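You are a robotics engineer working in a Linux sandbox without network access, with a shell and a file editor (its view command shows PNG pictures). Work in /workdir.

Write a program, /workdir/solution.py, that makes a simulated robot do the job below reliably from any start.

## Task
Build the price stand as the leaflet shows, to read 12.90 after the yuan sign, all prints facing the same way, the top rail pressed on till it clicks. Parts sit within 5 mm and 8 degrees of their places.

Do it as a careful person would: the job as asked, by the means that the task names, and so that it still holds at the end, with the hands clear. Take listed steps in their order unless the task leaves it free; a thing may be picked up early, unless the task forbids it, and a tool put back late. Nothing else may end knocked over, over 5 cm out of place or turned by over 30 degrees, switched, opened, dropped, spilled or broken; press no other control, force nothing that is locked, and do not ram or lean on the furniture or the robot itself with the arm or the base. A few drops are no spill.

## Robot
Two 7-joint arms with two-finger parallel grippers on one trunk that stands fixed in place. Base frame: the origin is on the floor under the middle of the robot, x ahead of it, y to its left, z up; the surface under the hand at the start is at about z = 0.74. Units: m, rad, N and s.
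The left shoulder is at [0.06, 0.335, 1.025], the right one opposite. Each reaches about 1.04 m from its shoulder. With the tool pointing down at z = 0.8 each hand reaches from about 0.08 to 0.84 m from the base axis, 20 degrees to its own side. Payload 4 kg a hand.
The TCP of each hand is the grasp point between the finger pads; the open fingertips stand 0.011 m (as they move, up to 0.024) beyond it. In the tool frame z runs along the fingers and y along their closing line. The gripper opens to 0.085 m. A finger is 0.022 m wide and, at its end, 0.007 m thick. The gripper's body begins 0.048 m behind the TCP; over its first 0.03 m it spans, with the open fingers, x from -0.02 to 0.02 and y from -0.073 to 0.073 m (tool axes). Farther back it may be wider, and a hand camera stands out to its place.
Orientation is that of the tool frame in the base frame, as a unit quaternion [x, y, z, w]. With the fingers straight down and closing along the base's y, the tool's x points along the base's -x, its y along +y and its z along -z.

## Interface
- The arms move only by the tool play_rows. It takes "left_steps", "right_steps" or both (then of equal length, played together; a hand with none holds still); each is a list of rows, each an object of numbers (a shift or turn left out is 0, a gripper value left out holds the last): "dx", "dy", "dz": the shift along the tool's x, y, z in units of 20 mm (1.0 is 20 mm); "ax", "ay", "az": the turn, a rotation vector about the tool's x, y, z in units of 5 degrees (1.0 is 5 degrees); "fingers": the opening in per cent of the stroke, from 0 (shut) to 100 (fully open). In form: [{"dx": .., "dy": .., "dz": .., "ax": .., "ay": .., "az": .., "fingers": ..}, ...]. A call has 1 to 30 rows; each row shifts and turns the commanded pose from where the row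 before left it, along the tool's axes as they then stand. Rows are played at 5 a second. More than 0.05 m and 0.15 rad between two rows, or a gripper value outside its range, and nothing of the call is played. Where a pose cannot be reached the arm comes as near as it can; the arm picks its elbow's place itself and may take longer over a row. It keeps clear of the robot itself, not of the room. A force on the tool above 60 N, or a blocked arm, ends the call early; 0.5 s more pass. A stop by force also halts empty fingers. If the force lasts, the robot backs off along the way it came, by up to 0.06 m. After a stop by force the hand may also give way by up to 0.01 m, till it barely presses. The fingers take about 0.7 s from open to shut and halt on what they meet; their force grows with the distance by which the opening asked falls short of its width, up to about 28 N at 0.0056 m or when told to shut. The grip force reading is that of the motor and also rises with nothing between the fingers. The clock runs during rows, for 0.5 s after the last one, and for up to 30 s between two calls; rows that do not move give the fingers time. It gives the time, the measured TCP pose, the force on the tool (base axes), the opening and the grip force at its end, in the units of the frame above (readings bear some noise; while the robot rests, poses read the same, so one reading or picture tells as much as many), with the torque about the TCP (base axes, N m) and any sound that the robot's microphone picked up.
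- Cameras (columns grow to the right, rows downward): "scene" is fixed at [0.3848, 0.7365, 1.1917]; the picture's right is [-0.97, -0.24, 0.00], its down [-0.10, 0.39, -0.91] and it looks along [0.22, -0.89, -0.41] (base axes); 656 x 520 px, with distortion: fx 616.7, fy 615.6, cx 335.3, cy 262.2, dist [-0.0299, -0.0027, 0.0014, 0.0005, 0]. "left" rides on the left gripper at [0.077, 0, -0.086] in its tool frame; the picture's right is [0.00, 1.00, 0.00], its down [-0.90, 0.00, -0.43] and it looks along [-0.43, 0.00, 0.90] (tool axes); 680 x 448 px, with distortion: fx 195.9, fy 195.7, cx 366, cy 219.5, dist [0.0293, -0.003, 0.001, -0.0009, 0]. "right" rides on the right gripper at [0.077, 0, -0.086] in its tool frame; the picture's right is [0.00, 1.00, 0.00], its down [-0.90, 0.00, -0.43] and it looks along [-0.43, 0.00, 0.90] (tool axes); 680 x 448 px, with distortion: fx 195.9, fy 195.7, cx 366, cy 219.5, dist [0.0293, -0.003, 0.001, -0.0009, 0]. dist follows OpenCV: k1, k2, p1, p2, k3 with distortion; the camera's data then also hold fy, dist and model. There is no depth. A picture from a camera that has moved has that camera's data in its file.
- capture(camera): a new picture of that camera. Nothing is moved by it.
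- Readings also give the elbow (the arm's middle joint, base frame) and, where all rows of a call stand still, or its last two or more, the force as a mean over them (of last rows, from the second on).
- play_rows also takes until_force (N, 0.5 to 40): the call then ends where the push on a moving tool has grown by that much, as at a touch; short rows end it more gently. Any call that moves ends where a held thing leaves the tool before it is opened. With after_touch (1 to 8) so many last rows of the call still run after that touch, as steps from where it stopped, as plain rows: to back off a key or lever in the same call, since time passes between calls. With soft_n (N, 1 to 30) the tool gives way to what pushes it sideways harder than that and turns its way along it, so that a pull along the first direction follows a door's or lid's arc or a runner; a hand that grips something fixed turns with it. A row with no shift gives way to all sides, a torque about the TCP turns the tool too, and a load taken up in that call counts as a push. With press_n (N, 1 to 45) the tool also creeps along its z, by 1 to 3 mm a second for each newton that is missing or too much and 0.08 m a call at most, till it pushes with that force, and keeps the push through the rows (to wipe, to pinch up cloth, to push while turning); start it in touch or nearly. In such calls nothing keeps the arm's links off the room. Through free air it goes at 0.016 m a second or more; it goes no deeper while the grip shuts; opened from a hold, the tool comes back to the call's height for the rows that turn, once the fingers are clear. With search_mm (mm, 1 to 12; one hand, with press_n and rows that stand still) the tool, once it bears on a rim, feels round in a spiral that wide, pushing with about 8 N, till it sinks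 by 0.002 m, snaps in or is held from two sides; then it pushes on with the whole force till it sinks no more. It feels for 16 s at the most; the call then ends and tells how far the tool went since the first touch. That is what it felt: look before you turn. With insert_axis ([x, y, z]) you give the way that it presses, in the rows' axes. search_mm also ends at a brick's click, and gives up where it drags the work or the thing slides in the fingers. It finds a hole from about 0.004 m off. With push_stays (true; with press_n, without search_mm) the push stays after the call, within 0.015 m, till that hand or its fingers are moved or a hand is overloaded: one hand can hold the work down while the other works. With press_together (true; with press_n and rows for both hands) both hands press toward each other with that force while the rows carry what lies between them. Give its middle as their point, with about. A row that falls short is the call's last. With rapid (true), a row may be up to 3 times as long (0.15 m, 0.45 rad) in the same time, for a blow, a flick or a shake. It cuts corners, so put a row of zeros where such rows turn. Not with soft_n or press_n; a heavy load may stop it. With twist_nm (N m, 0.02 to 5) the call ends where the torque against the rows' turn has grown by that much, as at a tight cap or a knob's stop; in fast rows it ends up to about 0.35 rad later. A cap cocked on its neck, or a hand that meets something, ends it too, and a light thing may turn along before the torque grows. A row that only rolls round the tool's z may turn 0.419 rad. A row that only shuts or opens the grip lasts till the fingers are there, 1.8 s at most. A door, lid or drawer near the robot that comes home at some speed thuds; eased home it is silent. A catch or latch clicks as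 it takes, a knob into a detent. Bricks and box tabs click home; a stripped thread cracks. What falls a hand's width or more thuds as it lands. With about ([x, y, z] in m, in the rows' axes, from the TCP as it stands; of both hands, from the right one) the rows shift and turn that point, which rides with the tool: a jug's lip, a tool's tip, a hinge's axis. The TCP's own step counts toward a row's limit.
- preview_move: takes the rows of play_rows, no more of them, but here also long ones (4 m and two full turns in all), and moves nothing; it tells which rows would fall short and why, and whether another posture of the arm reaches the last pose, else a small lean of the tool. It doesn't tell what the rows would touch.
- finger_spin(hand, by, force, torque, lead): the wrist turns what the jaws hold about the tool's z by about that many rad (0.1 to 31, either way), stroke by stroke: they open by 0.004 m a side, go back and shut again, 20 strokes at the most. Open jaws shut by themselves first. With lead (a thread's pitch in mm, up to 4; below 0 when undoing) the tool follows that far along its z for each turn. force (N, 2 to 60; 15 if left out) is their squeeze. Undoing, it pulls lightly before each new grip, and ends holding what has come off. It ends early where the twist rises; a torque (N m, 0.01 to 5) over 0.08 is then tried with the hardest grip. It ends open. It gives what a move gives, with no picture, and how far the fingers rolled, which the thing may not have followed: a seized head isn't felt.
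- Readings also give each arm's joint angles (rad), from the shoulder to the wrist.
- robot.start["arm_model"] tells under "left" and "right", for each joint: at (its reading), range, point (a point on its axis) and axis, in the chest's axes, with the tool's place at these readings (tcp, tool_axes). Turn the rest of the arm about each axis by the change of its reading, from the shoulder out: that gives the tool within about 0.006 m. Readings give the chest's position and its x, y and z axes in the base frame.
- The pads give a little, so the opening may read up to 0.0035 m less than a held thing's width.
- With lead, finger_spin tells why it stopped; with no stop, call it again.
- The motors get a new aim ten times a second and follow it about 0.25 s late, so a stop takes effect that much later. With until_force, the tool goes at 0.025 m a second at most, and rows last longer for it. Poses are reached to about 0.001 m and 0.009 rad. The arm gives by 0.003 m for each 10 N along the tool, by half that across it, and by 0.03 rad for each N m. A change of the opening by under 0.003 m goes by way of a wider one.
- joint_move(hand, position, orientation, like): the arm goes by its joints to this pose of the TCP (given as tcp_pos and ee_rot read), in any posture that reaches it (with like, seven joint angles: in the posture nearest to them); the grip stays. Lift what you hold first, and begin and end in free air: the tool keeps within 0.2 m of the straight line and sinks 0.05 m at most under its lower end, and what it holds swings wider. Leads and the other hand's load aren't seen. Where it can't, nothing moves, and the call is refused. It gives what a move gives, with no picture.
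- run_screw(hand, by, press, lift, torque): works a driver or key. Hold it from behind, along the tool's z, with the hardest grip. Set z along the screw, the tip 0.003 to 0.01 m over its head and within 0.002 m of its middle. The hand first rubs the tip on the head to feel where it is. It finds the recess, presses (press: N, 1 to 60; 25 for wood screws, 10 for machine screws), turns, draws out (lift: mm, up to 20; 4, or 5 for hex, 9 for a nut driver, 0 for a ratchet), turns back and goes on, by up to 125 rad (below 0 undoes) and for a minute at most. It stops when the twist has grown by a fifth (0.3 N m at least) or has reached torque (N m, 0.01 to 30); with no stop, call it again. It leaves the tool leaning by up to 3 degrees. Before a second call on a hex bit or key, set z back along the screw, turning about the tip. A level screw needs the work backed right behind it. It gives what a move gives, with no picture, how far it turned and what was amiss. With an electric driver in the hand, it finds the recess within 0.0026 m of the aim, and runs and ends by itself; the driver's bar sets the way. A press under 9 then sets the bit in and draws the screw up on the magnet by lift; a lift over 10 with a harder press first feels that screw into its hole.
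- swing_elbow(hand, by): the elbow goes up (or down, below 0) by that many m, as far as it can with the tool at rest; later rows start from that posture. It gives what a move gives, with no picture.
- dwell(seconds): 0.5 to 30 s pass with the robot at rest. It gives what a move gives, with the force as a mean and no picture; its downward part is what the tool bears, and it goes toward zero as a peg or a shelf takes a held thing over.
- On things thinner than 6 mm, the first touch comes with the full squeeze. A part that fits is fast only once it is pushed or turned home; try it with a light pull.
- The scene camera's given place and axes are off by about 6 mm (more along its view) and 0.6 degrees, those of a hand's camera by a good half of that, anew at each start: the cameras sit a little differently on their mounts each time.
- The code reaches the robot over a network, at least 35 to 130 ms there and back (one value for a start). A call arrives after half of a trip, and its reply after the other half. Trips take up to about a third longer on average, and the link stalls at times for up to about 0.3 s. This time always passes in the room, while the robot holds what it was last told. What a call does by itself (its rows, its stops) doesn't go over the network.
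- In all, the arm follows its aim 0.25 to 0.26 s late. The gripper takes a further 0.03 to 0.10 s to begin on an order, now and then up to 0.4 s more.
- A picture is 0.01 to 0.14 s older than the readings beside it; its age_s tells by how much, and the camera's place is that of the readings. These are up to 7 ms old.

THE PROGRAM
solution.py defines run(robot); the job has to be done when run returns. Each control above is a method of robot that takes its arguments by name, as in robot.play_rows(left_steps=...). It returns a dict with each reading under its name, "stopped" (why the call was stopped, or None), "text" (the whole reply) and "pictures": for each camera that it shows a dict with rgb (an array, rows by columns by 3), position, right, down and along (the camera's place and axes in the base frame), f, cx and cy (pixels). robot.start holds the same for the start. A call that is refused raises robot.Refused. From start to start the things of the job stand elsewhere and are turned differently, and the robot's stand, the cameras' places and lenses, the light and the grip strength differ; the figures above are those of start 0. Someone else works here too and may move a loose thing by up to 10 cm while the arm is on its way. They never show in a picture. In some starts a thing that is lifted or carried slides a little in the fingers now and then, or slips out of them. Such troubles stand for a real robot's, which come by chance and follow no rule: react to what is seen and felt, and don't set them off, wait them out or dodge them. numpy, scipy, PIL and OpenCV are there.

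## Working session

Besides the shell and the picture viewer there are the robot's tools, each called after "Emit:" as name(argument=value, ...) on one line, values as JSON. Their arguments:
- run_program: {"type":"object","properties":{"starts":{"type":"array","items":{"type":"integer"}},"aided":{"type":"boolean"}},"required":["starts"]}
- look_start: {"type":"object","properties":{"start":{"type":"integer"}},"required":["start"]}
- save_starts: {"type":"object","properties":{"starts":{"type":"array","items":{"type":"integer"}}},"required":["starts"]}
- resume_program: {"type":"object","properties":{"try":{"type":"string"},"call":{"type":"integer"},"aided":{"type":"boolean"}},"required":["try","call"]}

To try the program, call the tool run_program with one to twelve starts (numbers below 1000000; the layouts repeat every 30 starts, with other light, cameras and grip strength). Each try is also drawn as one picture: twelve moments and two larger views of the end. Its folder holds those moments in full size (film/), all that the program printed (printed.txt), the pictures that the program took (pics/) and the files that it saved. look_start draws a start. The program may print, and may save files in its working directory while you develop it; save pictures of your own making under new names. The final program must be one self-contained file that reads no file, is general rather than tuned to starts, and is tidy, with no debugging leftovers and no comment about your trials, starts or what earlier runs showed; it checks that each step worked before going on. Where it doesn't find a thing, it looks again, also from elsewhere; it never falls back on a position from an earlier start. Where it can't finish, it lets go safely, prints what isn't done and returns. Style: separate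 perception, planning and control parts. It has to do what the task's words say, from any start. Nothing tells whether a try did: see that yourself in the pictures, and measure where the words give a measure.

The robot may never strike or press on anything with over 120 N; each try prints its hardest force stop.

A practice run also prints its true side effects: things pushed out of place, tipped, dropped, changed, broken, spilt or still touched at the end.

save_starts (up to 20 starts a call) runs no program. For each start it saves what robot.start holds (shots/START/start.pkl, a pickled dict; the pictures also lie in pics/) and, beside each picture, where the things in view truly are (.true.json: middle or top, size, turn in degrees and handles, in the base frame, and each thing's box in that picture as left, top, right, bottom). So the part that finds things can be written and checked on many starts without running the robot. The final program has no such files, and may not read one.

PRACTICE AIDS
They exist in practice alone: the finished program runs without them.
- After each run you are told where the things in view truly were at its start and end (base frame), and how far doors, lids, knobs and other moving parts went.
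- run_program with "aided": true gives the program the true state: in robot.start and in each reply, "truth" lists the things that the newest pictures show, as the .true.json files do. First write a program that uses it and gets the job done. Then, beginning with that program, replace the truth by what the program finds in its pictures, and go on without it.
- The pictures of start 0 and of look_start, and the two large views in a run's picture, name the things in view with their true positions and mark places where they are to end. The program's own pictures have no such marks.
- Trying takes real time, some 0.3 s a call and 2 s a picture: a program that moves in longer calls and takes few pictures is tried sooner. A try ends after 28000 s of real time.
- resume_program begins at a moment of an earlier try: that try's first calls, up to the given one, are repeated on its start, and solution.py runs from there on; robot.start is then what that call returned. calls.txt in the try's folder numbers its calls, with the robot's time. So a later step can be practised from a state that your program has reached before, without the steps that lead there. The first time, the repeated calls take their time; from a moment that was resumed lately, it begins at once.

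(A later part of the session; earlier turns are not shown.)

```bash
cd /workdir && cat src/4_planning*
```

```text
# ======================================================================================
# Planning
#
# Chooses grips, viewpoints, routes and free places from the scene alone; moves nothing.
# ======================================================================================

SHOULDER = np.array([0.06, 0.335, 1.025])
UPPER_ARM, FOREARM, WRIST_TO_TCP = 0.4208, 0.3143, 0.3095
APPROACH = 40 * MM  # from how far back a hand comes in to a grip
HOVER = 15 * MM  # how high a part first hangs over the mouth of its seat
WORK_ROOM = Body([box(-190, 190, -68, 92, 0, 900), box(-110, 110, -122, 0, 0, 900)], 50 * MM)


def elbow_and_wrist(side, poses):
    """Their places, seen from the shoulder, for tool poses with the elbow at its highest."""
    wrist = poses[..., :3, 3] - WRIST_TO_TCP * poses[..., :3, 2] - SHOULDER * [1, SIDE[side], 1]
    distance, ahead = norm(wrist, axis=-1, keepdims=True), unit(wrist)
    along = np.minimum((UPPER_ARM**2 - FOREARM**2 + distance**2) / (2 * distance), UPPER_ARM)
    upward = unit(Z - ahead * ahead[..., 2:])
    return along * ahead + np.sqrt(UPPER_ARM**2 - along**2) * upward, wrist


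def posture(side, poses):
    """For tool poses with the elbow up: the wrist's distance, its bend and its roll."""
    elbow, wrist = elbow_and_wrist(side, poses)
    forearm, hinge = unit(wrist - elbow), unit(np.cross(Z, wrist))
    axis = np.cross(forearm, poses[..., :3, 2])
    bend = np.arctan2(norm(axis, axis=-1), dot(forearm, poses[..., :3, 2]))
    bend = np.where(dot(unit(axis), hinge) > -0.2, bend, -bend)
    roll = np.arctan2(-SIDE[side] * dot(axis, poses[..., :3, 0]), -dot(axis, poses[..., :3, 1]))
    return norm(wrist, axis=-1), np.degrees(bend), np.degrees(roll)


def strain(side, poses):
    """A cost for tool poses that grows toward the arm's limits and is infinite beyond."""
    poses = np.asarray(poses)
    distance, bend, roll = posture(side, poses)
    wrist = elbow_and_wrist(side, poses)[1]
    shares = np.array(
        [
            (distance - 0.68) / 0.047,
            (0.36 - distance) / 0.06,
            (bend - 100) / 13,
            (45 - bend) / 20,
            (abs(roll) - 125) / 35,
            (0.24 - wrist[..., 0]) / 0.08,
            (-0.04 - wrist[..., 1]) / 0.1 * (side == "right"),
        ]
    ).clip(0)
    return np.where(shares.max(0) > 1, np.inf, (shares**2).sum(0))


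def coordinates(poses):
    """Tool poses as place, lean from straight down (2 numbers) and yaw."""
    z = poses[..., :3, 2]
    lean = unit(np.cross(-Z, z)) * np.arccos(np.clip(-z[..., 2:], -1, 1))
    upright = Rotation.from_rotvec(-lean).as_matrix() @ poses[..., :3, :3]
    yaw = np.arctan2(-upright[..., 1, :1], -upright[..., 0, :1])
    return np.concatenate([poses[..., :3, 3], lean[..., :2], yaw], -1)


def poses_at(values):
    """The inverse of coordinates, for rows of them."""
    lean = Rotation.from_rotvec(np.pad(values[:, 3:5], [(0, 0), (0, 1)]))
    turns = lean * Rotation.from_rotvec(values[:, 5:] * Z) * Rotation.from_rotvec(np.pi * Y)
    poses = np.tile(EYE, (len(values), 1, 1))
    poses[:, :3, :3], poses[:, :3, 3] = turns.as_matrix(), values[:, :3]
    return poses


def attitudes(leans):
    """Tool poses at the origin, with these leans toward all sides and with all yaws."""
    rounds = range(0, 360, 30)
    rows = [
        (0, 0, 0, *lean * compass(way)[:2], yaw)
        for lean in leans
        for way in (rounds if lean else [0])
        for yaw in rounds
    ]
    return poses_at(np.radians(rows))


def lean_of(pose):
    return np.degrees(np.arccos(np.clip(-pose[..., 2, 2], -1, 1)))


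def other_side(side):
    return "right" if side == "left" else "left"


def hand_bodies(hand, pose):
    """The bodies that move with a hand, were it at this pose."""
    bodies = [(hand_body(hand.opening), pose)]
    return bodies + [(KINDS[hand.load].body, pose @ inv(hand.grip.pose))] if hand.load else bodies


def room(bodies, others):
    """The least gap between two lists of bodies with their poses."""
    return min((clearance(*a[:2], *b[:2]) for a in bodies for b in others), default=0.04)


def apart_from_other_hand(scene, hand, poses):
    other = scene.hands[other_side(hand.side)]
    bodies = hand_bodies(other, other.pose)
    least = min(0.025, room(hand_bodies(hand, hand.pose), bodies) - 3 * MM)
    return all(room(hand_bodies(hand, pose), bodies) > least for pose in poses)


class Relief:
    """The heights of all that stands on the table, widened by a margin."""

    CORNER, CELL, SIZE = np.array([0.0, -1.0]), 5 * MM, np.array([260, 400])

    def __init__(self, bodies, floor=TABLE):
        heights = np.full(self.SIZE[::-1], floor, np.float32)
        solids = [corners for body, pose, *_ in bodies for corners in carry(pose, body.corners)]
        for corners in sorted(solids, key=lambda corners: corners[:, 2].max()):
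            top = max(corners[:, 2].max(), floor)
            cv2.fillConvexPoly(heights, cv2.convexHull(self._cells(corners)), top)
        self.heights = cv2.dilate(heights, cv2.getStructuringElement(cv2.MORPH_ELLIPSE, (7, 7)))

    def _cells(self, points):
        cells = ((points[..., :2] - self.CORNER) / self.CELL).round().astype(np.int32)
        return cells.clip(0, self.SIZE - 1).astype(np.int32)

    def lowest(self, hand, poses):
        """The heights below which the hand's TCP may not go at these poses."""
        heights = np.zeros(len(poses))
        for (body, pose), margin in zip(hand_bodies(hand, EYE), (12 * MM, 20 * MM)):
            points = carry(pose, spread(body.points, 450))
            offsets = points @ poses[:, :3, :3].transpose(0, 2, 1)
            cells = self._cells(offsets + poses[:, None, :3, 3])
            needed = self.heights[cells[..., 1], cells[..., 0]] - offsets[..., 2]
            heights = np.maximum(heights, needed.max(1) + margin)
        return heights


def arch(heights):
    """The lowest concave line over a row of heights."""
    corners = [0]
    while corners[-1] < len(heights) - 1:
        rest = heights[corners[-1] + 1 :] - heights[corners[-1]]
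        corners.append(corners[-1] + 1 + (rest / np.arange(1, len(rest) + 1)).argmax())
    return np.interp(np.arange(len(heights)), corners, heights[corners])


def tracks(start, goal):
    """Ways between two coordinates: straight or bowed toward the robot, turning either way
    round, early, late or all along."""
    middle = (start[:3] + goal[:3]) / 2
    bows = [middle, middle - 0.12 * X, start[:3] - 0.15 * X, goal[:3] - 0.15 * X]
    swing = (goal[5] - start[5] + np.pi) % (2 * np.pi) - np.pi
    for bow, yaw in itertools.product(bows, (swing, swing - np.copysign(2 * np.pi, swing))):
        change = np.r_[goal[3:5] - start[3:5], yaw]
        length = 2 * max(norm(bow - start[:3]), norm(goal[:3] - bow))
        angle = norm(change[:2]) + abs(yaw)
        for begin, end in ((0, 1), (0, 0.6), (0.4, 1)):
            count = int(max(length / 0.018, angle / 0.068 / (end - begin))) + 2
            t = np.linspace(0, 1, count)[:, None]
            places = (1 - t) ** 2 * start[:3] + 2 * t * (1 - t) * bow + t**2 * goal[:3]
            yield np.c_[places, start[3:] + change * np.clip((t - begin) / (end - begin), 0, 1)]


def forearm_points(places):
    return np.linspace(places[Chain.ELBOW], places[Chain.WRIST], 5)


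def arm_can_follow(scene, hand, poses):
    """Whether the joints stay in their ranges, and the arm off the wall and the other arm."""
    other = scene.hands[other_side(hand.side)]
    theirs = forearm_points(other.chain.forward(other.angles)[1])
    wall, bench = scene.fixtures.get("wall", (None, None))
    wall_y = carry(bench, wall.high)[1] if wall else -SHOULDER[1] - 0.24
    low, high = hand.chain.limits
    least = None
    for angles, places in hand.chain.trace(hand.angles, poses):
        mine = forearm_points(places)
        margins = np.r_[
            np.minimum(angles - low, high - angles) - 0.05,
            angles[Chain.ELBOW] - 0.2,
            mine[[0, -1], 1] - wall_y - [0.12, 0.09],
            mine[-1, 0] - 0.19,
            norm(mine[:, None] - theirs, axis=2).min() - 0.13,
        ]
        least = np.minimum(margins - 0.01, 0) if least is None else least
        if (margins < least).any():
            return False
    return True


def route(scene, hand, goal):
    """A low, free way for a hand from over its place to over the goal, as a row of poses;
    None if there is none."""
    relief = Relief(scene.bodies(but=[hand.load]), scene.floor)
    ends, options = np.array([hand.pose, goal]), []
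    for track in tracks(*coordinates(ends)):
        poses = poses_at(track)
        heights = relief.lowest(hand, poses)
        heights[[0, -1]] = np.maximum(heights[[0, -1]], ends[:, 2, 3])
        poses[:, 2, 3] = arch(heights)
        options.append((len(poses) / 10 + 30 * poses[:, 2, 3].mean(), poses))
    for _, poses in sorted(options, key=lambda option: option[0]):
        whole = np.r_[np.linspace(hand.pose, poses[0], 4), poses, np.linspace(poses[-1], goal, 4)]
        if arm_can_follow(scene, hand, whole):
            if apart_from_other_hand(scene, hand, [goal, *poses[:0:-3]]):
                return poses
    return None


def park_pose(side):
    return pointing_down((0.36, 0.37 * SIDE[side], 1.0), 90 * SIDE[side])


def other_hand_at_rest(scene, hand):
    """The other hand's body, and its pose once it has made what room it can."""
    other = scene.hands[other_side(hand.side)]
    return hand_body(STROKE), other.pose if other.load else park_pose(other.side)


def survey_poses(side, second_round):
    """Where a hand goes to see its half of the table from several sides."""
    first = [(0.50, 0.20, 0.95, 15, 30), (0.63, 0.17, 0.95, 15, 20), (0.60, 0.12, 0.95, 90, 0)]
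    first += [(0.52, 0.20, 0.95, 180, -10), (0.47, 0.08, 0.95, 90, -25)]
    second = [(0.40, 0.15, 0.97, 15, 25), (0.62, 0.28, 0.95, 60, 20), (0.40, 0.30, 0.97, 120, 0)]
    way = SIDE[side]
    stops = second if second_round else first
    return [pointing_down((x, y * way, z), yaw * way, pitch) for x, y, z, yaw, pitch in stops]


def viewpoints(scene, hand, target, distance, merit, but=(), zones=()):
    """Poses outside some zones from which a hand's camera sees a point, the best first.
    merit rates them by the directions from the point to the camera."""
    turns = attitudes((0, 15, 30, 42))
    sights = unit(np.array([[0, -0.25, 1], [0.65, -0.25, 1], [-0.65, -0.25, 1]]))
    spots = [carry(MOUNT, distance * share * sight) for sight in sights for share in (1, 1.2, 1.4)]
    poses = shift(*target) @ np.concatenate([turns @ shift(*-spot) for spot in spots])
    poses = poses[np.isfinite(strain(hand.side, poses))]
    eyes = (poses @ MOUNT)[:, :3, 3] - target
    ways = unit(eyes)
    roll = posture(hand.side, poses)[2] - posture(hand.side, hand.pose)[2]
    effort = abs(roll) / 200 + 2 * norm(poses[:, :3, 3] - hand.pose[:3, 3], axis=1)
    costs = strain(hand.side, poses) + effort + lean_of(poses) / 60 - merit(ways)
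    costs += 4 * norm(eyes, axis=1) / distance
    relief = Relief(scene.bodies() + [*zones, other_hand_at_rest(scene, hand)], scene.floor)
    costs[relief.lowest(replace(hand, opening=0), poses) + 0.01 > poses[:, 2, 3]] = np.inf
    for body, pose, _ in scene.bodies(but=but):
        costs += 1.5 * (first_hit(body.planes_at(pose), target, ways) < distance)
    order = np.argsort(costs)[: np.isfinite(costs).sum()]
    return poses[order[apart(poses[order, :3, 3], 0.04, 8)]]


def fresh_angle(views, target):
    """A merit for viewpoints: about half-way up, and across the views that there are."""
    taken = [unit(view.pose[:3, 3] - target) for view in views]

    def merit(ways):
        nearest = np.max([ways @ way for way in taken], axis=0, initial=0.5) if taken else 0
        return -6 * nearest - 12 * (ways[:, 2] - 0.75) ** 2

    return merit


def watch_posts(scene, hand):
    """Poses on its own side from which a hand sees the stand while the other works on it."""
    foot = scene.poses["foot"]

    def merit(ways):
        facing = abs(ways @ foot[:3, 1])
        return 4 * ways[:, 1] * SIDE[hand.side] + 3 * facing - 12 * (ways[:, 2] - 0.5) ** 2

    return viewpoints(scene, hand, carry(foot, 0.11 * Z), 0.26, merit, KINDS, [(WORK_ROOM, foot)])


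def is_in_turn(scene, name):
    """Whether a part's seat is ready for it."""
    return name in SEATS and SEATS[name][0] in scene.seated


def can_stand(scene, name):
    """Whether a part, turned as it is, would stand on the table with its top up."""
    return name in ("cassette", "top rail") and is_upright(scene.poses[name])


def seat_options(scene, side, name, grip):
    """The cost and the part's turn for each way to seat it with a grip, the best first."""
    kind, options = KINDS[name], []
    for twin in kind.twins:
        tool = scene.seat(name) @ twin @ grip.pose
        cost = strain(side, [tool, shift(z=kind.depth + HOVER) @ tool]).max()
        if lean_of(tool) < 50 and np.isfinite(cost):
            options.append((cost, twin))
    return sorted(options, key=lambda option: option[0])


def over_seat(scene, hand, twin, height):
    """The pose at which a hand holds its load at a height over the mouth of its seat."""
    return scene.seat(hand.load) @ shift(z=KINDS[hand.load].depth + height) @ twin @ hand.grip.pose


def tamping_pose(scene, name):
    """The hand, and its pose, whose shut fingertips best touch a part's top."""
    top = scene.middle(name) + Z * ((KINDS[name].body.high[2] / 2) + finger_reach(0))
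    yaw = heading(scene.seat(name)[:3, 0])
    tools = [(side, pointing_down(top, yaw + angle)) for side in SIDE for angle in (0, 180)]
    return min(tools, key=lambda pair: strain(*pair))


def takeovers(name, grip):
    """The grips in which the other hand can take over a part held in this one, each with the
    turn of the part to which it refers."""
    kind, giver = KINDS[name], (hand_body(grip.width + 8 * MM), grip.pose)
    for twin, other in itertools.product(kind.twins, kind.grips):
        if lean_of(other.pose) < 1 and abs(dot((twin @ other.pose)[:3, 2], grip.pose[:3, 2])) < 0.5:
            if room([giver], [(hand_body(other.width + 16 * MM), twin @ other.pose)]) > 2 * MM:
                yield twin, other


@dataclass
class Grasp:
    side: str
    twin: np.ndarray
    grip: Grip
    opening: float

    def tool(self, part):
        return part @ self.twin @ self.grip.pose


def grasps(scene, name, extra=lambda side, tool: 0.0):
    """Yields the free ways to take hold of a part, those that lead on best first."""
    kind, options = KINDS[name], []
    in_turn = is_in_turn(scene, name)
    for side, twin, grip in itertools.product(SIDE, kind.twins, kind.grips):
        tool = scene.poses[name] @ twin @ grip.pose
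        if lean_of(tool) > 55 or scene.hands[side].load:
            continue
        cost = strain(side, [tool, shift(z=APPROACH) @ tool]).max() + grip.cost + extra(side, tool)
        cost += lean_of(tool) / 60 - 4 * SIDE[side] * (tool[1, 3] - scene.poses["foot"][1, 3])
        if in_turn:
            seats = seat_options(scene, side, name, grip)
            ends = [scene.seat(name) @ turned @ grip.pose for _, turned in seats]
            rolls = [abs(posture(side, end)[2] - posture(side, tool)[2]) for end in ends]
            cost += min((c + roll / 200 for (c, _), roll in zip(seats, rolls)), default=6.0)
        if np.isfinite(cost):
            options.append((cost, side, twin, grip, tool))
    others = scene.bodies(but=[name])
    for _, side, twin, grip, tool in sorted(options, key=lambda option: option[0]):
        leads_on = not in_turn or seat_options(scene, side, name, grip)
        if not (leads_on or can_stand(scene, name) or any(takeovers(name, grip))):
            continue
        for spare in (20 * MM, 12 * MM, 7 * MM):
            body = hand_body(grip.width + spare)
            path = [(body, tool @ shift(z=-back)) for back in np.linspace(2 * MM, APPROACH, 4)]
            lowest = carry(path[0][1], body.corners)[..., 2].min()
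            if lowest > TABLE - 2 * MM and room(path, others) > -0.5 * MM:
                yield Grasp(side, twin, grip, grip.width + spare)
                break


def meetings(scene, hand):
    """Yields poses for a hand at which the other can take its load over, with the grasp."""
    taker, options = other_side(hand.side), []
    middle = carry(inv(hand.grip.pose), KINDS[hand.load].body.middle)
    spots = list(itertools.product((0.38, 0.46, 0.54, 0.62), (-0.2, -0.1, 0, 0.1, 0.2), (0.86, 0.92)))
    turns = attitudes((35, 45, 55)) @ shift(*-middle)
    poses = np.concatenate([shift(*spot) @ turns for spot in spots])
    for twin, grip in takeovers(hand.load, hand.grip):
        seats = seat_options(scene, taker, hand.load, grip)
        theirs = poses @ inv(hand.grip.pose) @ twin @ grip.pose
        width = SIDE[hand.side] * (theirs[:, 1, 2] - poses[:, 1, 2])
        costs = strain(hand.side, poses) + strain(taker, theirs) - 3 * width + 8 * poses[:, 2, 3]
        costs += strain(taker, theirs @ shift(z=-APPROACH)) + (seats[0][0] if seats else 9.0)
        costs += 2 * norm(poses[:, :3, 3] - hand.pose[:3, 3], axis=1)
        grasp = Grasp(taker, twin, grip, grip.width + 16 * MM)
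        options += [(costs[k], poses[k], theirs[k], grasp) for k in np.argsort(costs)[:400]]
    relief = Relief(scene.bodies(but=[hand.load]))
    for cost, pose, theirs, grasp in sorted(options, key=lambda option: option[0]):
        pairs = ((hand, pose), (replace(scene.hands[taker], opening=grasp.opening), theirs))
        if np.isfinite(cost) and all(relief.lowest(h, p[None])[0] + 0.01 < p[2, 3] for h, p in pairs):
            yield pose, grasp


def showings(scene, hand):
    """Yields poses at which a hand holds its load up toward the other hand's side."""
    spots = itertools.product((0.38, 0.46, 0.54, 0.62), (0.05, 0.12, 0.2), (0.9, 0.96))
    poses = np.concatenate([shift(x, y * SIDE[hand.side], z) @ attitudes((70,)) for x, y, z in spots])
    costs = strain(hand.side, poses) + 6 * SIDE[hand.side] * poses[:, 1, 2] + 8 * poses[:, 2, 3]
    costs += 3 * norm(poses[:, :3, 3] - hand.pose[:3, 3], axis=1)
    relief = Relief(scene.bodies(but=[hand.load]))
    for k in np.argsort(costs)[:200]:
        if np.isfinite(costs[k]) and relief.lowest(hand, poses[k : k + 1])[0] + 0.01 < poses[k, 2, 3]:
            yield poses[k]


def pull_to_site(scene):
    """The shift that brings the foot before the gap between the racks, within easy reach of
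    both hands; zero if it is near enough."""
    (left, bench), (right, _) = scene.fixtures["left rack"], scene.fixtures["right rack"]
    mouth = carry(bench, (left.low[0], (left.low[1] + right.high[1]) / 2, 0))
    site = np.array([min(mouth[0] - 0.08, 0.47), mouth[1], 0])
    way = (site - carry(scene.poses["foot"], 12 * MM * Y)) * (X + Y)
    return way * (norm(way) > 0.035)


def building_zones(foot, way):
    """The room that the foot needs on a way, and then the stand and the hands at work on it."""
    stand = Body([box(-120, 120, -70, 70, 0, 20), box(-160, 160, -55, 80, 60, 260)], 10 * MM)
    passed = [(FOOT.body, shift(*way * share) @ foot) for share in np.linspace(0, 1, 5)]
    return [(stand, shift(*way) @ foot), *passed]


def free_places(scene, hand, zones):
    """Yields poses at which a hand stands its load on the open table, the handiest first."""
    kind, now = KINDS[hand.load], scene.poses[hand.load]
    grid = itertools.product(np.arange(0.33, 0.6, 0.03), np.arange(-0.4, 0.45, 0.03), (-30, 0, 30))
    places = np.array([shift(x, y, TABLE) @ turn("z", heading(now[:3, 0]) + a) for x, y, a in grid])
    tools = places @ hand.grip.pose
    costs = strain(hand.side, tools) + 4 * abs(places[:, 1, 3] - 0.25 * SIDE[hand.side])
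    costs += 3 * norm((places - now)[:, :3, 3], axis=1) + norm((places - now)[:, :3, 0], axis=1) / 3
    others = scene.bodies(but=[hand.load]) + [*zones, other_hand_at_rest(scene, hand)]
    for k in np.argsort(costs)[: np.isfinite(costs).sum()]:
        hands = [(hand_body(0.06), pose) for pose in (tools[k], places[k] @ kind.grips[0].pose)]
        if room([(kind.body, places[k]), *hands], others) > 0.02:
            yield tools[k]
```

```bash
cd /workdir && cat src/5_control*; cat dev/hooks.py
```

```text
# ======================================================================================
# Control
# ======================================================================================

ELBOW_UP = [0.0, 0.5, -0.3, 1.5, 0.15, 1.15, 1.5]
ROW_KEYS = ("dx", "dy", "dz", "ax", "ay", "az")
ROW_UNITS = np.repeat([0.02, np.radians(5)], 3)


class Setback(Exception):
    """A step didn't go as planned; the scene says how things stand now."""

    def __init__(self, reason, stuck=None):
        super().__init__(reason)
        self.stuck = stuck  # the arm that needs a fresh posture


class Rig:
    """The link to the robot, and both arms."""

    def __init__(self, robot, scene):
        self.robot, self.scene, self.readings = robot, scene, robot.start
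        self.snaps = 0
        self.arms = {side: Arm(self, side) for side in SIDE}

    def call(self, control, **arguments):
        try:
            self.readings = getattr(self.robot, control)(**arguments)
        except self.robot.Refused as refusal:
            raise Setback(f"{control} was refused: {refusal}") from refusal
        heard = [line for line in self.readings["text"].splitlines() if line.startswith("heard")]
        self.snaps += any("snap" in line or "click" in line for line in heard)
        for arm in self.arms.values():
            arm.update()
        for arm in self.arms.values():
            arm.check_load()
        return self.readings["stopped"]

    def look(self, *arms):
        """A new view from each of these arms' cameras."""
        views = []
        for arm in arms:
            picture = self.robot.capture(camera=arm.side)["pictures"][arm.side]
            axes = [picture[axis] for axis in ("right", "down", "along")]
            tool = frame(nearest_rotation(axes), picture["position"]) @ inv(MOUNT)
            arm.offsets.append(tool[:3, 3] - arm.reading[:3, 3])
            arm.update()
            tools = {arm.side: tool, arm.other.side: arm.other.offset @ arm.other.reading}
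            hands = {s: (hand_body(self.scene.hands[s].opening), tools[s]) for s in SIDE}
            views.append(View(arm.side, picture, hands, self.scene))
        return views


class Arm:
    """Moves one hand, and keeps the scene's record of it up to date."""

    def __init__(self, rig, side):
        self.rig, self.scene, self.side = rig, rig.scene, side
        self.offsets = []  # of the camera's given place from the pose that is read
        start = rig.robot.start
        chest = frame(nearest_rotation(start["chest axes"]), start["chest position"])
        self.hand = self.scene.hands[side] = Hand(side, Chain(start["arm_model"][side], chest))
        self.update()

    def read(self, what):
        return self.rig.readings[f"{self.side}_{what}"]

    @property
    def other(self):
        return self.rig.arms[other_side(self.side)]

    @property
    def reading(self):
        return frame(Rotation.from_quat(self.read("ee_rot")).as_matrix(), self.read("tcp_pos"))

    @property
    def offset(self):
        return shift(*np.median(self.offsets, axis=0)) if self.offsets else EYE

    @property
    def pose(self):
        return self.scene.errors[self.side, "arm"] @ self.offset @ self.reading

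    def update(self):
        hand = self.hand
        hand.pose, hand.opening = self.pose, self.read("gripper_width")
        hand.angles = np.array(self.read("joint angles"))
        if hand.load:
            self.scene.poses[hand.load] = hand.pose @ inv(hand.grip.pose)

    def check_load(self):
        name = self.hand.load
        if name and self.hand.opening < max(1.5 * MM, self.hand.grip.width - 7 * MM):
            self.hand.load = None
            self.scene.forget(name)
            raise Setback(f"the {name} left the fingers")

    # ---- Short moves ----

    def play(self, rows, **options):
        """Plays rows. Says whether they were stopped, which only a guard may do."""
        stopped = self.rig.call("play_rows", **{f"{self.side}_steps": rows}, **options)
        if stopped and not options:
            raise Setback(f"the {self.side} arm was stopped: {stopped}", self)
        return bool(stopped)

    def follow(self, poses, step=0.04, opening=None, **options):
        """Goes through poses in straight lines. Says whether a guard stopped it."""
        aims = [self.pose]
        for goal in poses:
            start, whole = aims[-1], untwist(inv(aims[-1]) @ goal)
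            count = int(max(norm(whole[:3]) / step, norm(whole[3:]) / 0.145)) + 1
            aims += [start @ twist(whole * (k + 1) / count) for k in range(count)]
        steps = [untwist(inv(a) @ b) / ROW_UNITS for a, b in zip(aims, aims[1:])]
        rows = [dict(zip(ROW_KEYS, values.tolist())) for values in steps]
        if opening is not None:
            rows[0]["fingers"] = min(100.0, 100 * opening / STROKE)
        size = 30 if options else 14
        for first in range(0, len(rows), size):
            if self.play(rows[first : first + size], **options):
                return True
            distance, angle = gap(self.pose, aims[min(first + size, len(rows))])
            if not options and (distance > 0.016 or angle > 6):
                raise Setback(f"the {self.side} arm fell short", self)
        return False

    def settle(self, goal):
        """Goes to a pose nearby as exactly as the arm can."""
        self.follow([goal], step=0.01)
        for _ in range(4):
            error = self.pose[:3, 3] - goal[:3, 3]
            if norm(error[:2]) < 0.6 * MM and abs(error[2]) < MM and gap(self.pose, goal)[1] < 0.4:
                break
            self.follow([shift(z=2 * MM) @ goal, goal])

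    def lift(self, height, step=0.008):
        self.follow([shift(z=height) @ self.pose], step)

    def back_off(self, distance):
        self.follow([self.pose @ shift(z=-distance)], step=0.015)

    def press(self, force, rows, **options):
        """Pushes straight down for the time of some rows."""
        down = (-self.pose[2, :3]).tolist()
        self.play([{}] * rows, press_n=force, insert_axis=down, **options)

    # ---- Long moves ----

    def go(self, goal, opening=None):
        """Goes to a pose over whatever is in the way. Says whether there was a way."""
        widest = max(self.hand.opening, opening or 0)
        poses = route(self.scene, replace(self.hand, opening=widest), goal)
        if poses is None:
            return False
        if poses[0, 2, 3] > self.pose[2, 3] + 3 * MM:
            self.follow(poses[:1], step=0.025)
        self.follow([*poses[2:-1:2], poses[-1]], opening=opening)
        sag = SHOULDER[2] + elbow_and_wrist(self.side, self.pose)[0][2] - self.read("elbow")[2]
        if sag > 0.02:
            self.rig.call("swing_elbow", hand=self.side, by=sag - 5 * MM)
        if poses[-1, 2, 3] > goal[2, 3] + MM:
            self.follow([goal], step=0.025)
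        return True

    def go_past(self, goal, opening=None):
        """As go, but if need be after the other hand has made room."""
        return self.go(goal, opening) or (self.other.make_room() and self.go(goal, opening))

    def go_first(self, choices, goal_of=lambda choice: choice, opening=None):
        """Goes to the first of some choices to which there is a way. Gives that choice."""
        for choice in itertools.islice(choices, 8):
            if self.go_past(goal_of(choice), opening):
                return choice
        raise Setback(f"the {self.side} hand finds no way", self)

    def park(self):
        """Takes the hand out of the way. Says whether that changed anything."""
        goal = park_pose(self.side)
        return gap(self.pose, goal)[0] > 0.02 and self.go(goal)

    def make_room(self):
        return not self.hand.load and self.park()

    def home(self):
        """Goes by the joints from high up to the park pose, with the elbow up."""
        goal = park_pose(self.side)
        pose = {
            "position": goal[:3, 3].tolist(),
            "orientation": Rotation.from_matrix(goal[:3, :3]).as_quat().tolist(),
        }
        self.rig.call("joint_move", hand=self.side, like=ELBOW_UP, **pose)

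    def free_itself(self):
        """Gets out of a posture from which the arm can't go on."""
        with suppress(Setback):
            self.park()
        if gap(self.pose, park_pose(self.side))[0] > 0.05:
            inward = shift(min(0, 0.55 - self.pose[0, 3]) / 2, 0, 1.12 - self.pose[2, 3])
            with suppress(Setback):
                self.follow([shift(z=0.06) @ self.pose, inward @ self.pose], step=0.02)
        self.home()

    # ---- The fingers ----

    def set_fingers(self, opening):
        self.play([{"fingers": min(100.0, 100 * opening / STROKE)}])

    def close_on(self, name, grasp):
        """Comes in to a grasp from just behind it, shuts the fingers and checks the width."""
        grip, tool = grasp.grip, grasp.tool(self.scene.poses[name])
        on_edges = abs(grip.pose[1, 2]) > 0.9
        self.settle(tool @ shift(z=-30 * MM))
        if on_edges:
            touched = self.follow([tool @ shift(z=-3 * MM)], until_force=4)
            touched = touched or self.follow([tool @ shift(z=4 * MM)], step=MM, until_force=2.5)
        else:
            touched = self.follow([tool], step=0.005, until_force=5)
        if carry(inv(tool), self.pose[:3, 3])[2] < -4 * MM:
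            self.back_off(30 * MM)
            raise Setback(f"the fingers met something on the way to the {name}")
        if touched:
            self.back_off(finger_reach(grip.width) - finger_reach(grasp.opening) + 0.5 * MM)
        self.set_fingers(0)
        if not max(1.5 * MM, grip.width - 3.5 * MM) < self.hand.opening < grip.width + 2.5 * MM:
            self.set_fingers(grasp.opening)
            self.back_off(30 * MM)
            raise Setback(f"the fingers didn't close on the {name} as they should")
        slide = carry(inv(tool), self.pose[:3, 3]) * [1, 0, 1]
        self.hand.load = name
        self.hand.grip = self.hand.first_grip = replace(grip, pose=grip.pose @ shift(*slide))
        self.update()

    def let_go(self, spare=12 * MM):
        """Opens the fingers a little and draws them back."""
        self.hand.load = None
        self.set_fingers(self.hand.grip.width + spare)
        self.back_off(APPROACH)




# ---------------- development logging (not in the final file) ----------------
import pickle, time, traceback, copy
np.set_printoptions(suppress=True, linewidth=200, precision=4)
_LOG = open('log.txt', 'w'); _SHOTS = []; _ST = {'d': 0, 'rig': None, 'truth': {}}
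_TRUE = {'price stand foot':'foot','square pole':'pole','figure cassette':'cassette','yuan sign tile':'tile yuan','figure one tile':'tile 1','figure two tile':'tile 2','figure nine tile':'tile 9','figure nought tile':'tile 0','sale star':'star','name plate':'name plate','top rail':'top rail','figure five tile':'tile 5','figure seven tile':'tile 7'}
def _log(*a): print('%6.1f' % (_ST['rig'].readings['clock'] if _ST['rig'] else 0), '  ' * _ST['d'], *a, file=_LOG, flush=True)
def _p(p): return '(%.1f %.1f %.1f|%.1f %.1f %.1f)' % tuple(np.r_[p[:3, 3] * 1000, Rotation.from_matrix(p[:3, :3]).as_euler('xyz', degrees=True)])
def _s(a):
    if isinstance(a, np.ndarray): return _p(a) if a.shape == (4, 4) else str(a.round(3)) if a.size < 7 else 'arr'
    if isinstance(a, Arm): return a.side
    if isinstance(a, Grasp): return 'grasp(%s w%.0f o%.0f %s)' % (a.side, a.grip.width * 1000, a.opening * 1000, _p(a.grip.pose))
    if isinstance(a, (float, np.floating)): return '%.3f' % a
    if isinstance(a, (str, int, bool, np.bool_)): return str(a)
    if isinstance(a, tuple): return ' '.join(map(_s, a))
    return ''
def _terr(n):
    t = _ST['truth'].get(n); sc = _ST['rig'].scene
    if t is None or n not in sc.poses: return ''
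    return 'ERR %s %.1f' % (((carry(sc.poses[n], KINDS[n].body.middle) - t['centre']) * 1000).round(1), wrap(heading(sc.poses[n][:3, 0]) - t['yaw']))
def _wrap(cls, name):
    f = getattr(cls, name)
    def g(self, *a, **k):
        _log(name, getattr(self, 'side', ''), *map(_s, a)); _ST['d'] += 1
        try: return f(self, *a, **k)
        except Setback as e:
            if not hasattr(e, 'told'): e.told = 1; _log('SETBACK', e)
            raise
        finally: _ST['d'] -= 1
    setattr(cls, name, g)
for _n in 'take_hold set_down hand_over insert tamp do_step stand_down'.split(): _wrap(Builder, _n)
for _n in 'find_again study show survey'.split(): _wrap(Scout, _n)
for _n in 'close_on free_itself'.split(): _wrap(Arm, _n)
_call = Rig.call
def _c(self, control, **k):
    _ST['rig'] = self
    try: return _call(self, control, **k)
    finally:
        r = self.readings; extra = [l[:130] for l in r['text'].split('\n') if l and not l.startswith(('hardest', 'stops so', 'left_', 'right_', 'chest', 'clock')) and 'changed by as much' not in l and 'joints allow' not in l]
        side = k.get('hand') or ('left' if 'left_steps' in k else 'right'); o = {a: b for a, b in k.items() if a in ('press_n', 'until_force', 'search_mm')}
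        if extra or o or control == 'swing_elbow': _log('.', control[:5], side, o, (self.arms[side].pose[:3, 3] * 1000).round(1), r[side + '_gripper_width'], r[side + '_wrist_force'], r[side + '_elbow'] if control == 'swing_elbow' else '', extra)
Rig.call = _c
_look = Rig.look
def _l(self, *arms):
    cap = self.robot.capture; got = []
    class R:
        def __getattr__(s, n): return getattr(rob, n)
        def capture(s, **k):
            r = cap(**k); got.append(r); return r
    rob = self.robot; self.robot = R()
    try: V = _look(self, *arms)
    finally: self.robot = rob
    _ST['truth'] = {}
    for v, r in zip(V, got):
        T = {_TRUE.get(t['name']): t for t in r.get('truth') or []}; _ST['truth'].update(T)
        pic = dict(r['pictures'][v.side]); v.index = len(_SHOTS)
        _SHOTS.append(dict(side=v.side, picture=pic, hands={s: (self.arms[s].hand.opening, p) for s, (b, p) in v.readings.items()}, truth=T, poses=dict(self.scene.poses), errors=dict(self.scene.errors), seated=list(self.scene.seated), clock=self.readings['clock'], fixtures={n: (b.corners, p) for n, (b, p) in self.scene.fixtures.items()}, grips={s: (h.load, h.grip and (h.grip.pose, h.grip.width, h.first_grip.pose), h.pose) for s, h in self.scene.hands.items()}))
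    return V
Rig.look = _l
_go = Arm.go
def _g(self, goal, opening=None):
    try: ok = _go(self, goal, opening)
    except Setback: _log('go FAILED', self.side, _p(goal), 'at', _p(self.pose), self.read('joint angles')); raise
    _log('go' if ok else 'NO WAY', self.side, (coordinates(goal) * [1000, 1000, 1000, 57.3, 57.3, 57.3]).round(), *(['j67', np.degrees(self.read('joint angles')[5:]).round(), 'ey', self.read('elbow')[1]] if ok else []))
    return ok
Arm.go = _g
_bf = best_fit; _last = []
def best_fit(scene, views, name, guesses, loose):
    r = _bf(scene, views, name, guesses, loose); _last[:] = [r]; return r
_cf = Scout.confirm
def _f(self, views, name, loose):
    old = self.scene.poses[name]
    try: _cf(self, views, name, loose)
    finally: _log('confirm', name, [v.index for v in views], 'sup %.2f' % _last[0][1], 'moved', _p(inv(old) @ _last[0][0]), _terr(name))
Scout.confirm = _f
_cs = Scout.check_seat
def _f2(self, views, name):
    try: _cs(self, views, name)
    finally: _log('check_seat', name, [v.index for v in views], 'sup %.2f' % _last[0][1], *(['off seat', _p(inv(nearest_seat(self.scene, name)) @ self.scene.poses[name]), seating(self.scene, name), _terr(name)] if name in self.scene.poses else []))
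Scout.check_seat = _f2
_ml = measure_load
def measure_load(scene, views, hand):
    old = hand.grip.pose; r = _ml(scene, views, hand)
    _log('load', hand.load, [v.index for v in views], 'sup %.2f' % r, 'slid', _p(hand.first_grip.pose @ inv(hand.grip.pose)), _terr(hand.load), 'off seat', _p(inv(nearest_seat(scene, hand.load)) @ scene.poses[hand.load]) if len(views) > 1 else '')
    return r
_rw = right_way_round
def right_way_round(scene, views, name, pose, *a, **k):
    r = _rw(scene, views, name, pose, *a, **k); _log('way round', name, [v.index for v in views][-4:], _p(r[0]), 'lead %.1f' % r[1], 'sup %.2f' % support(scene, views, name, r[0])); return r
_ts = take_stock
def take_stock(scene, views):
    r = _ts(scene, views); _ST['truth'] = {n: t for s in _SHOTS for n, t in s['truth'].items()}
    _log('stock', r, *[_p(e) for e in scene.errors.values()])
    for n, p in scene.poses.items(): _log('   ', n, _p(p), '%.2f' % support(scene, views, n, p), _terr(n))
    return r
_run = run
def run(robot):
    try: _run(robot)
    except Exception: _log(traceback.format_exc()); print(traceback.format_exc()[-400:])
    finally: pickle.dump(_SHOTS, open('shots.pkl', 'wb'))
```

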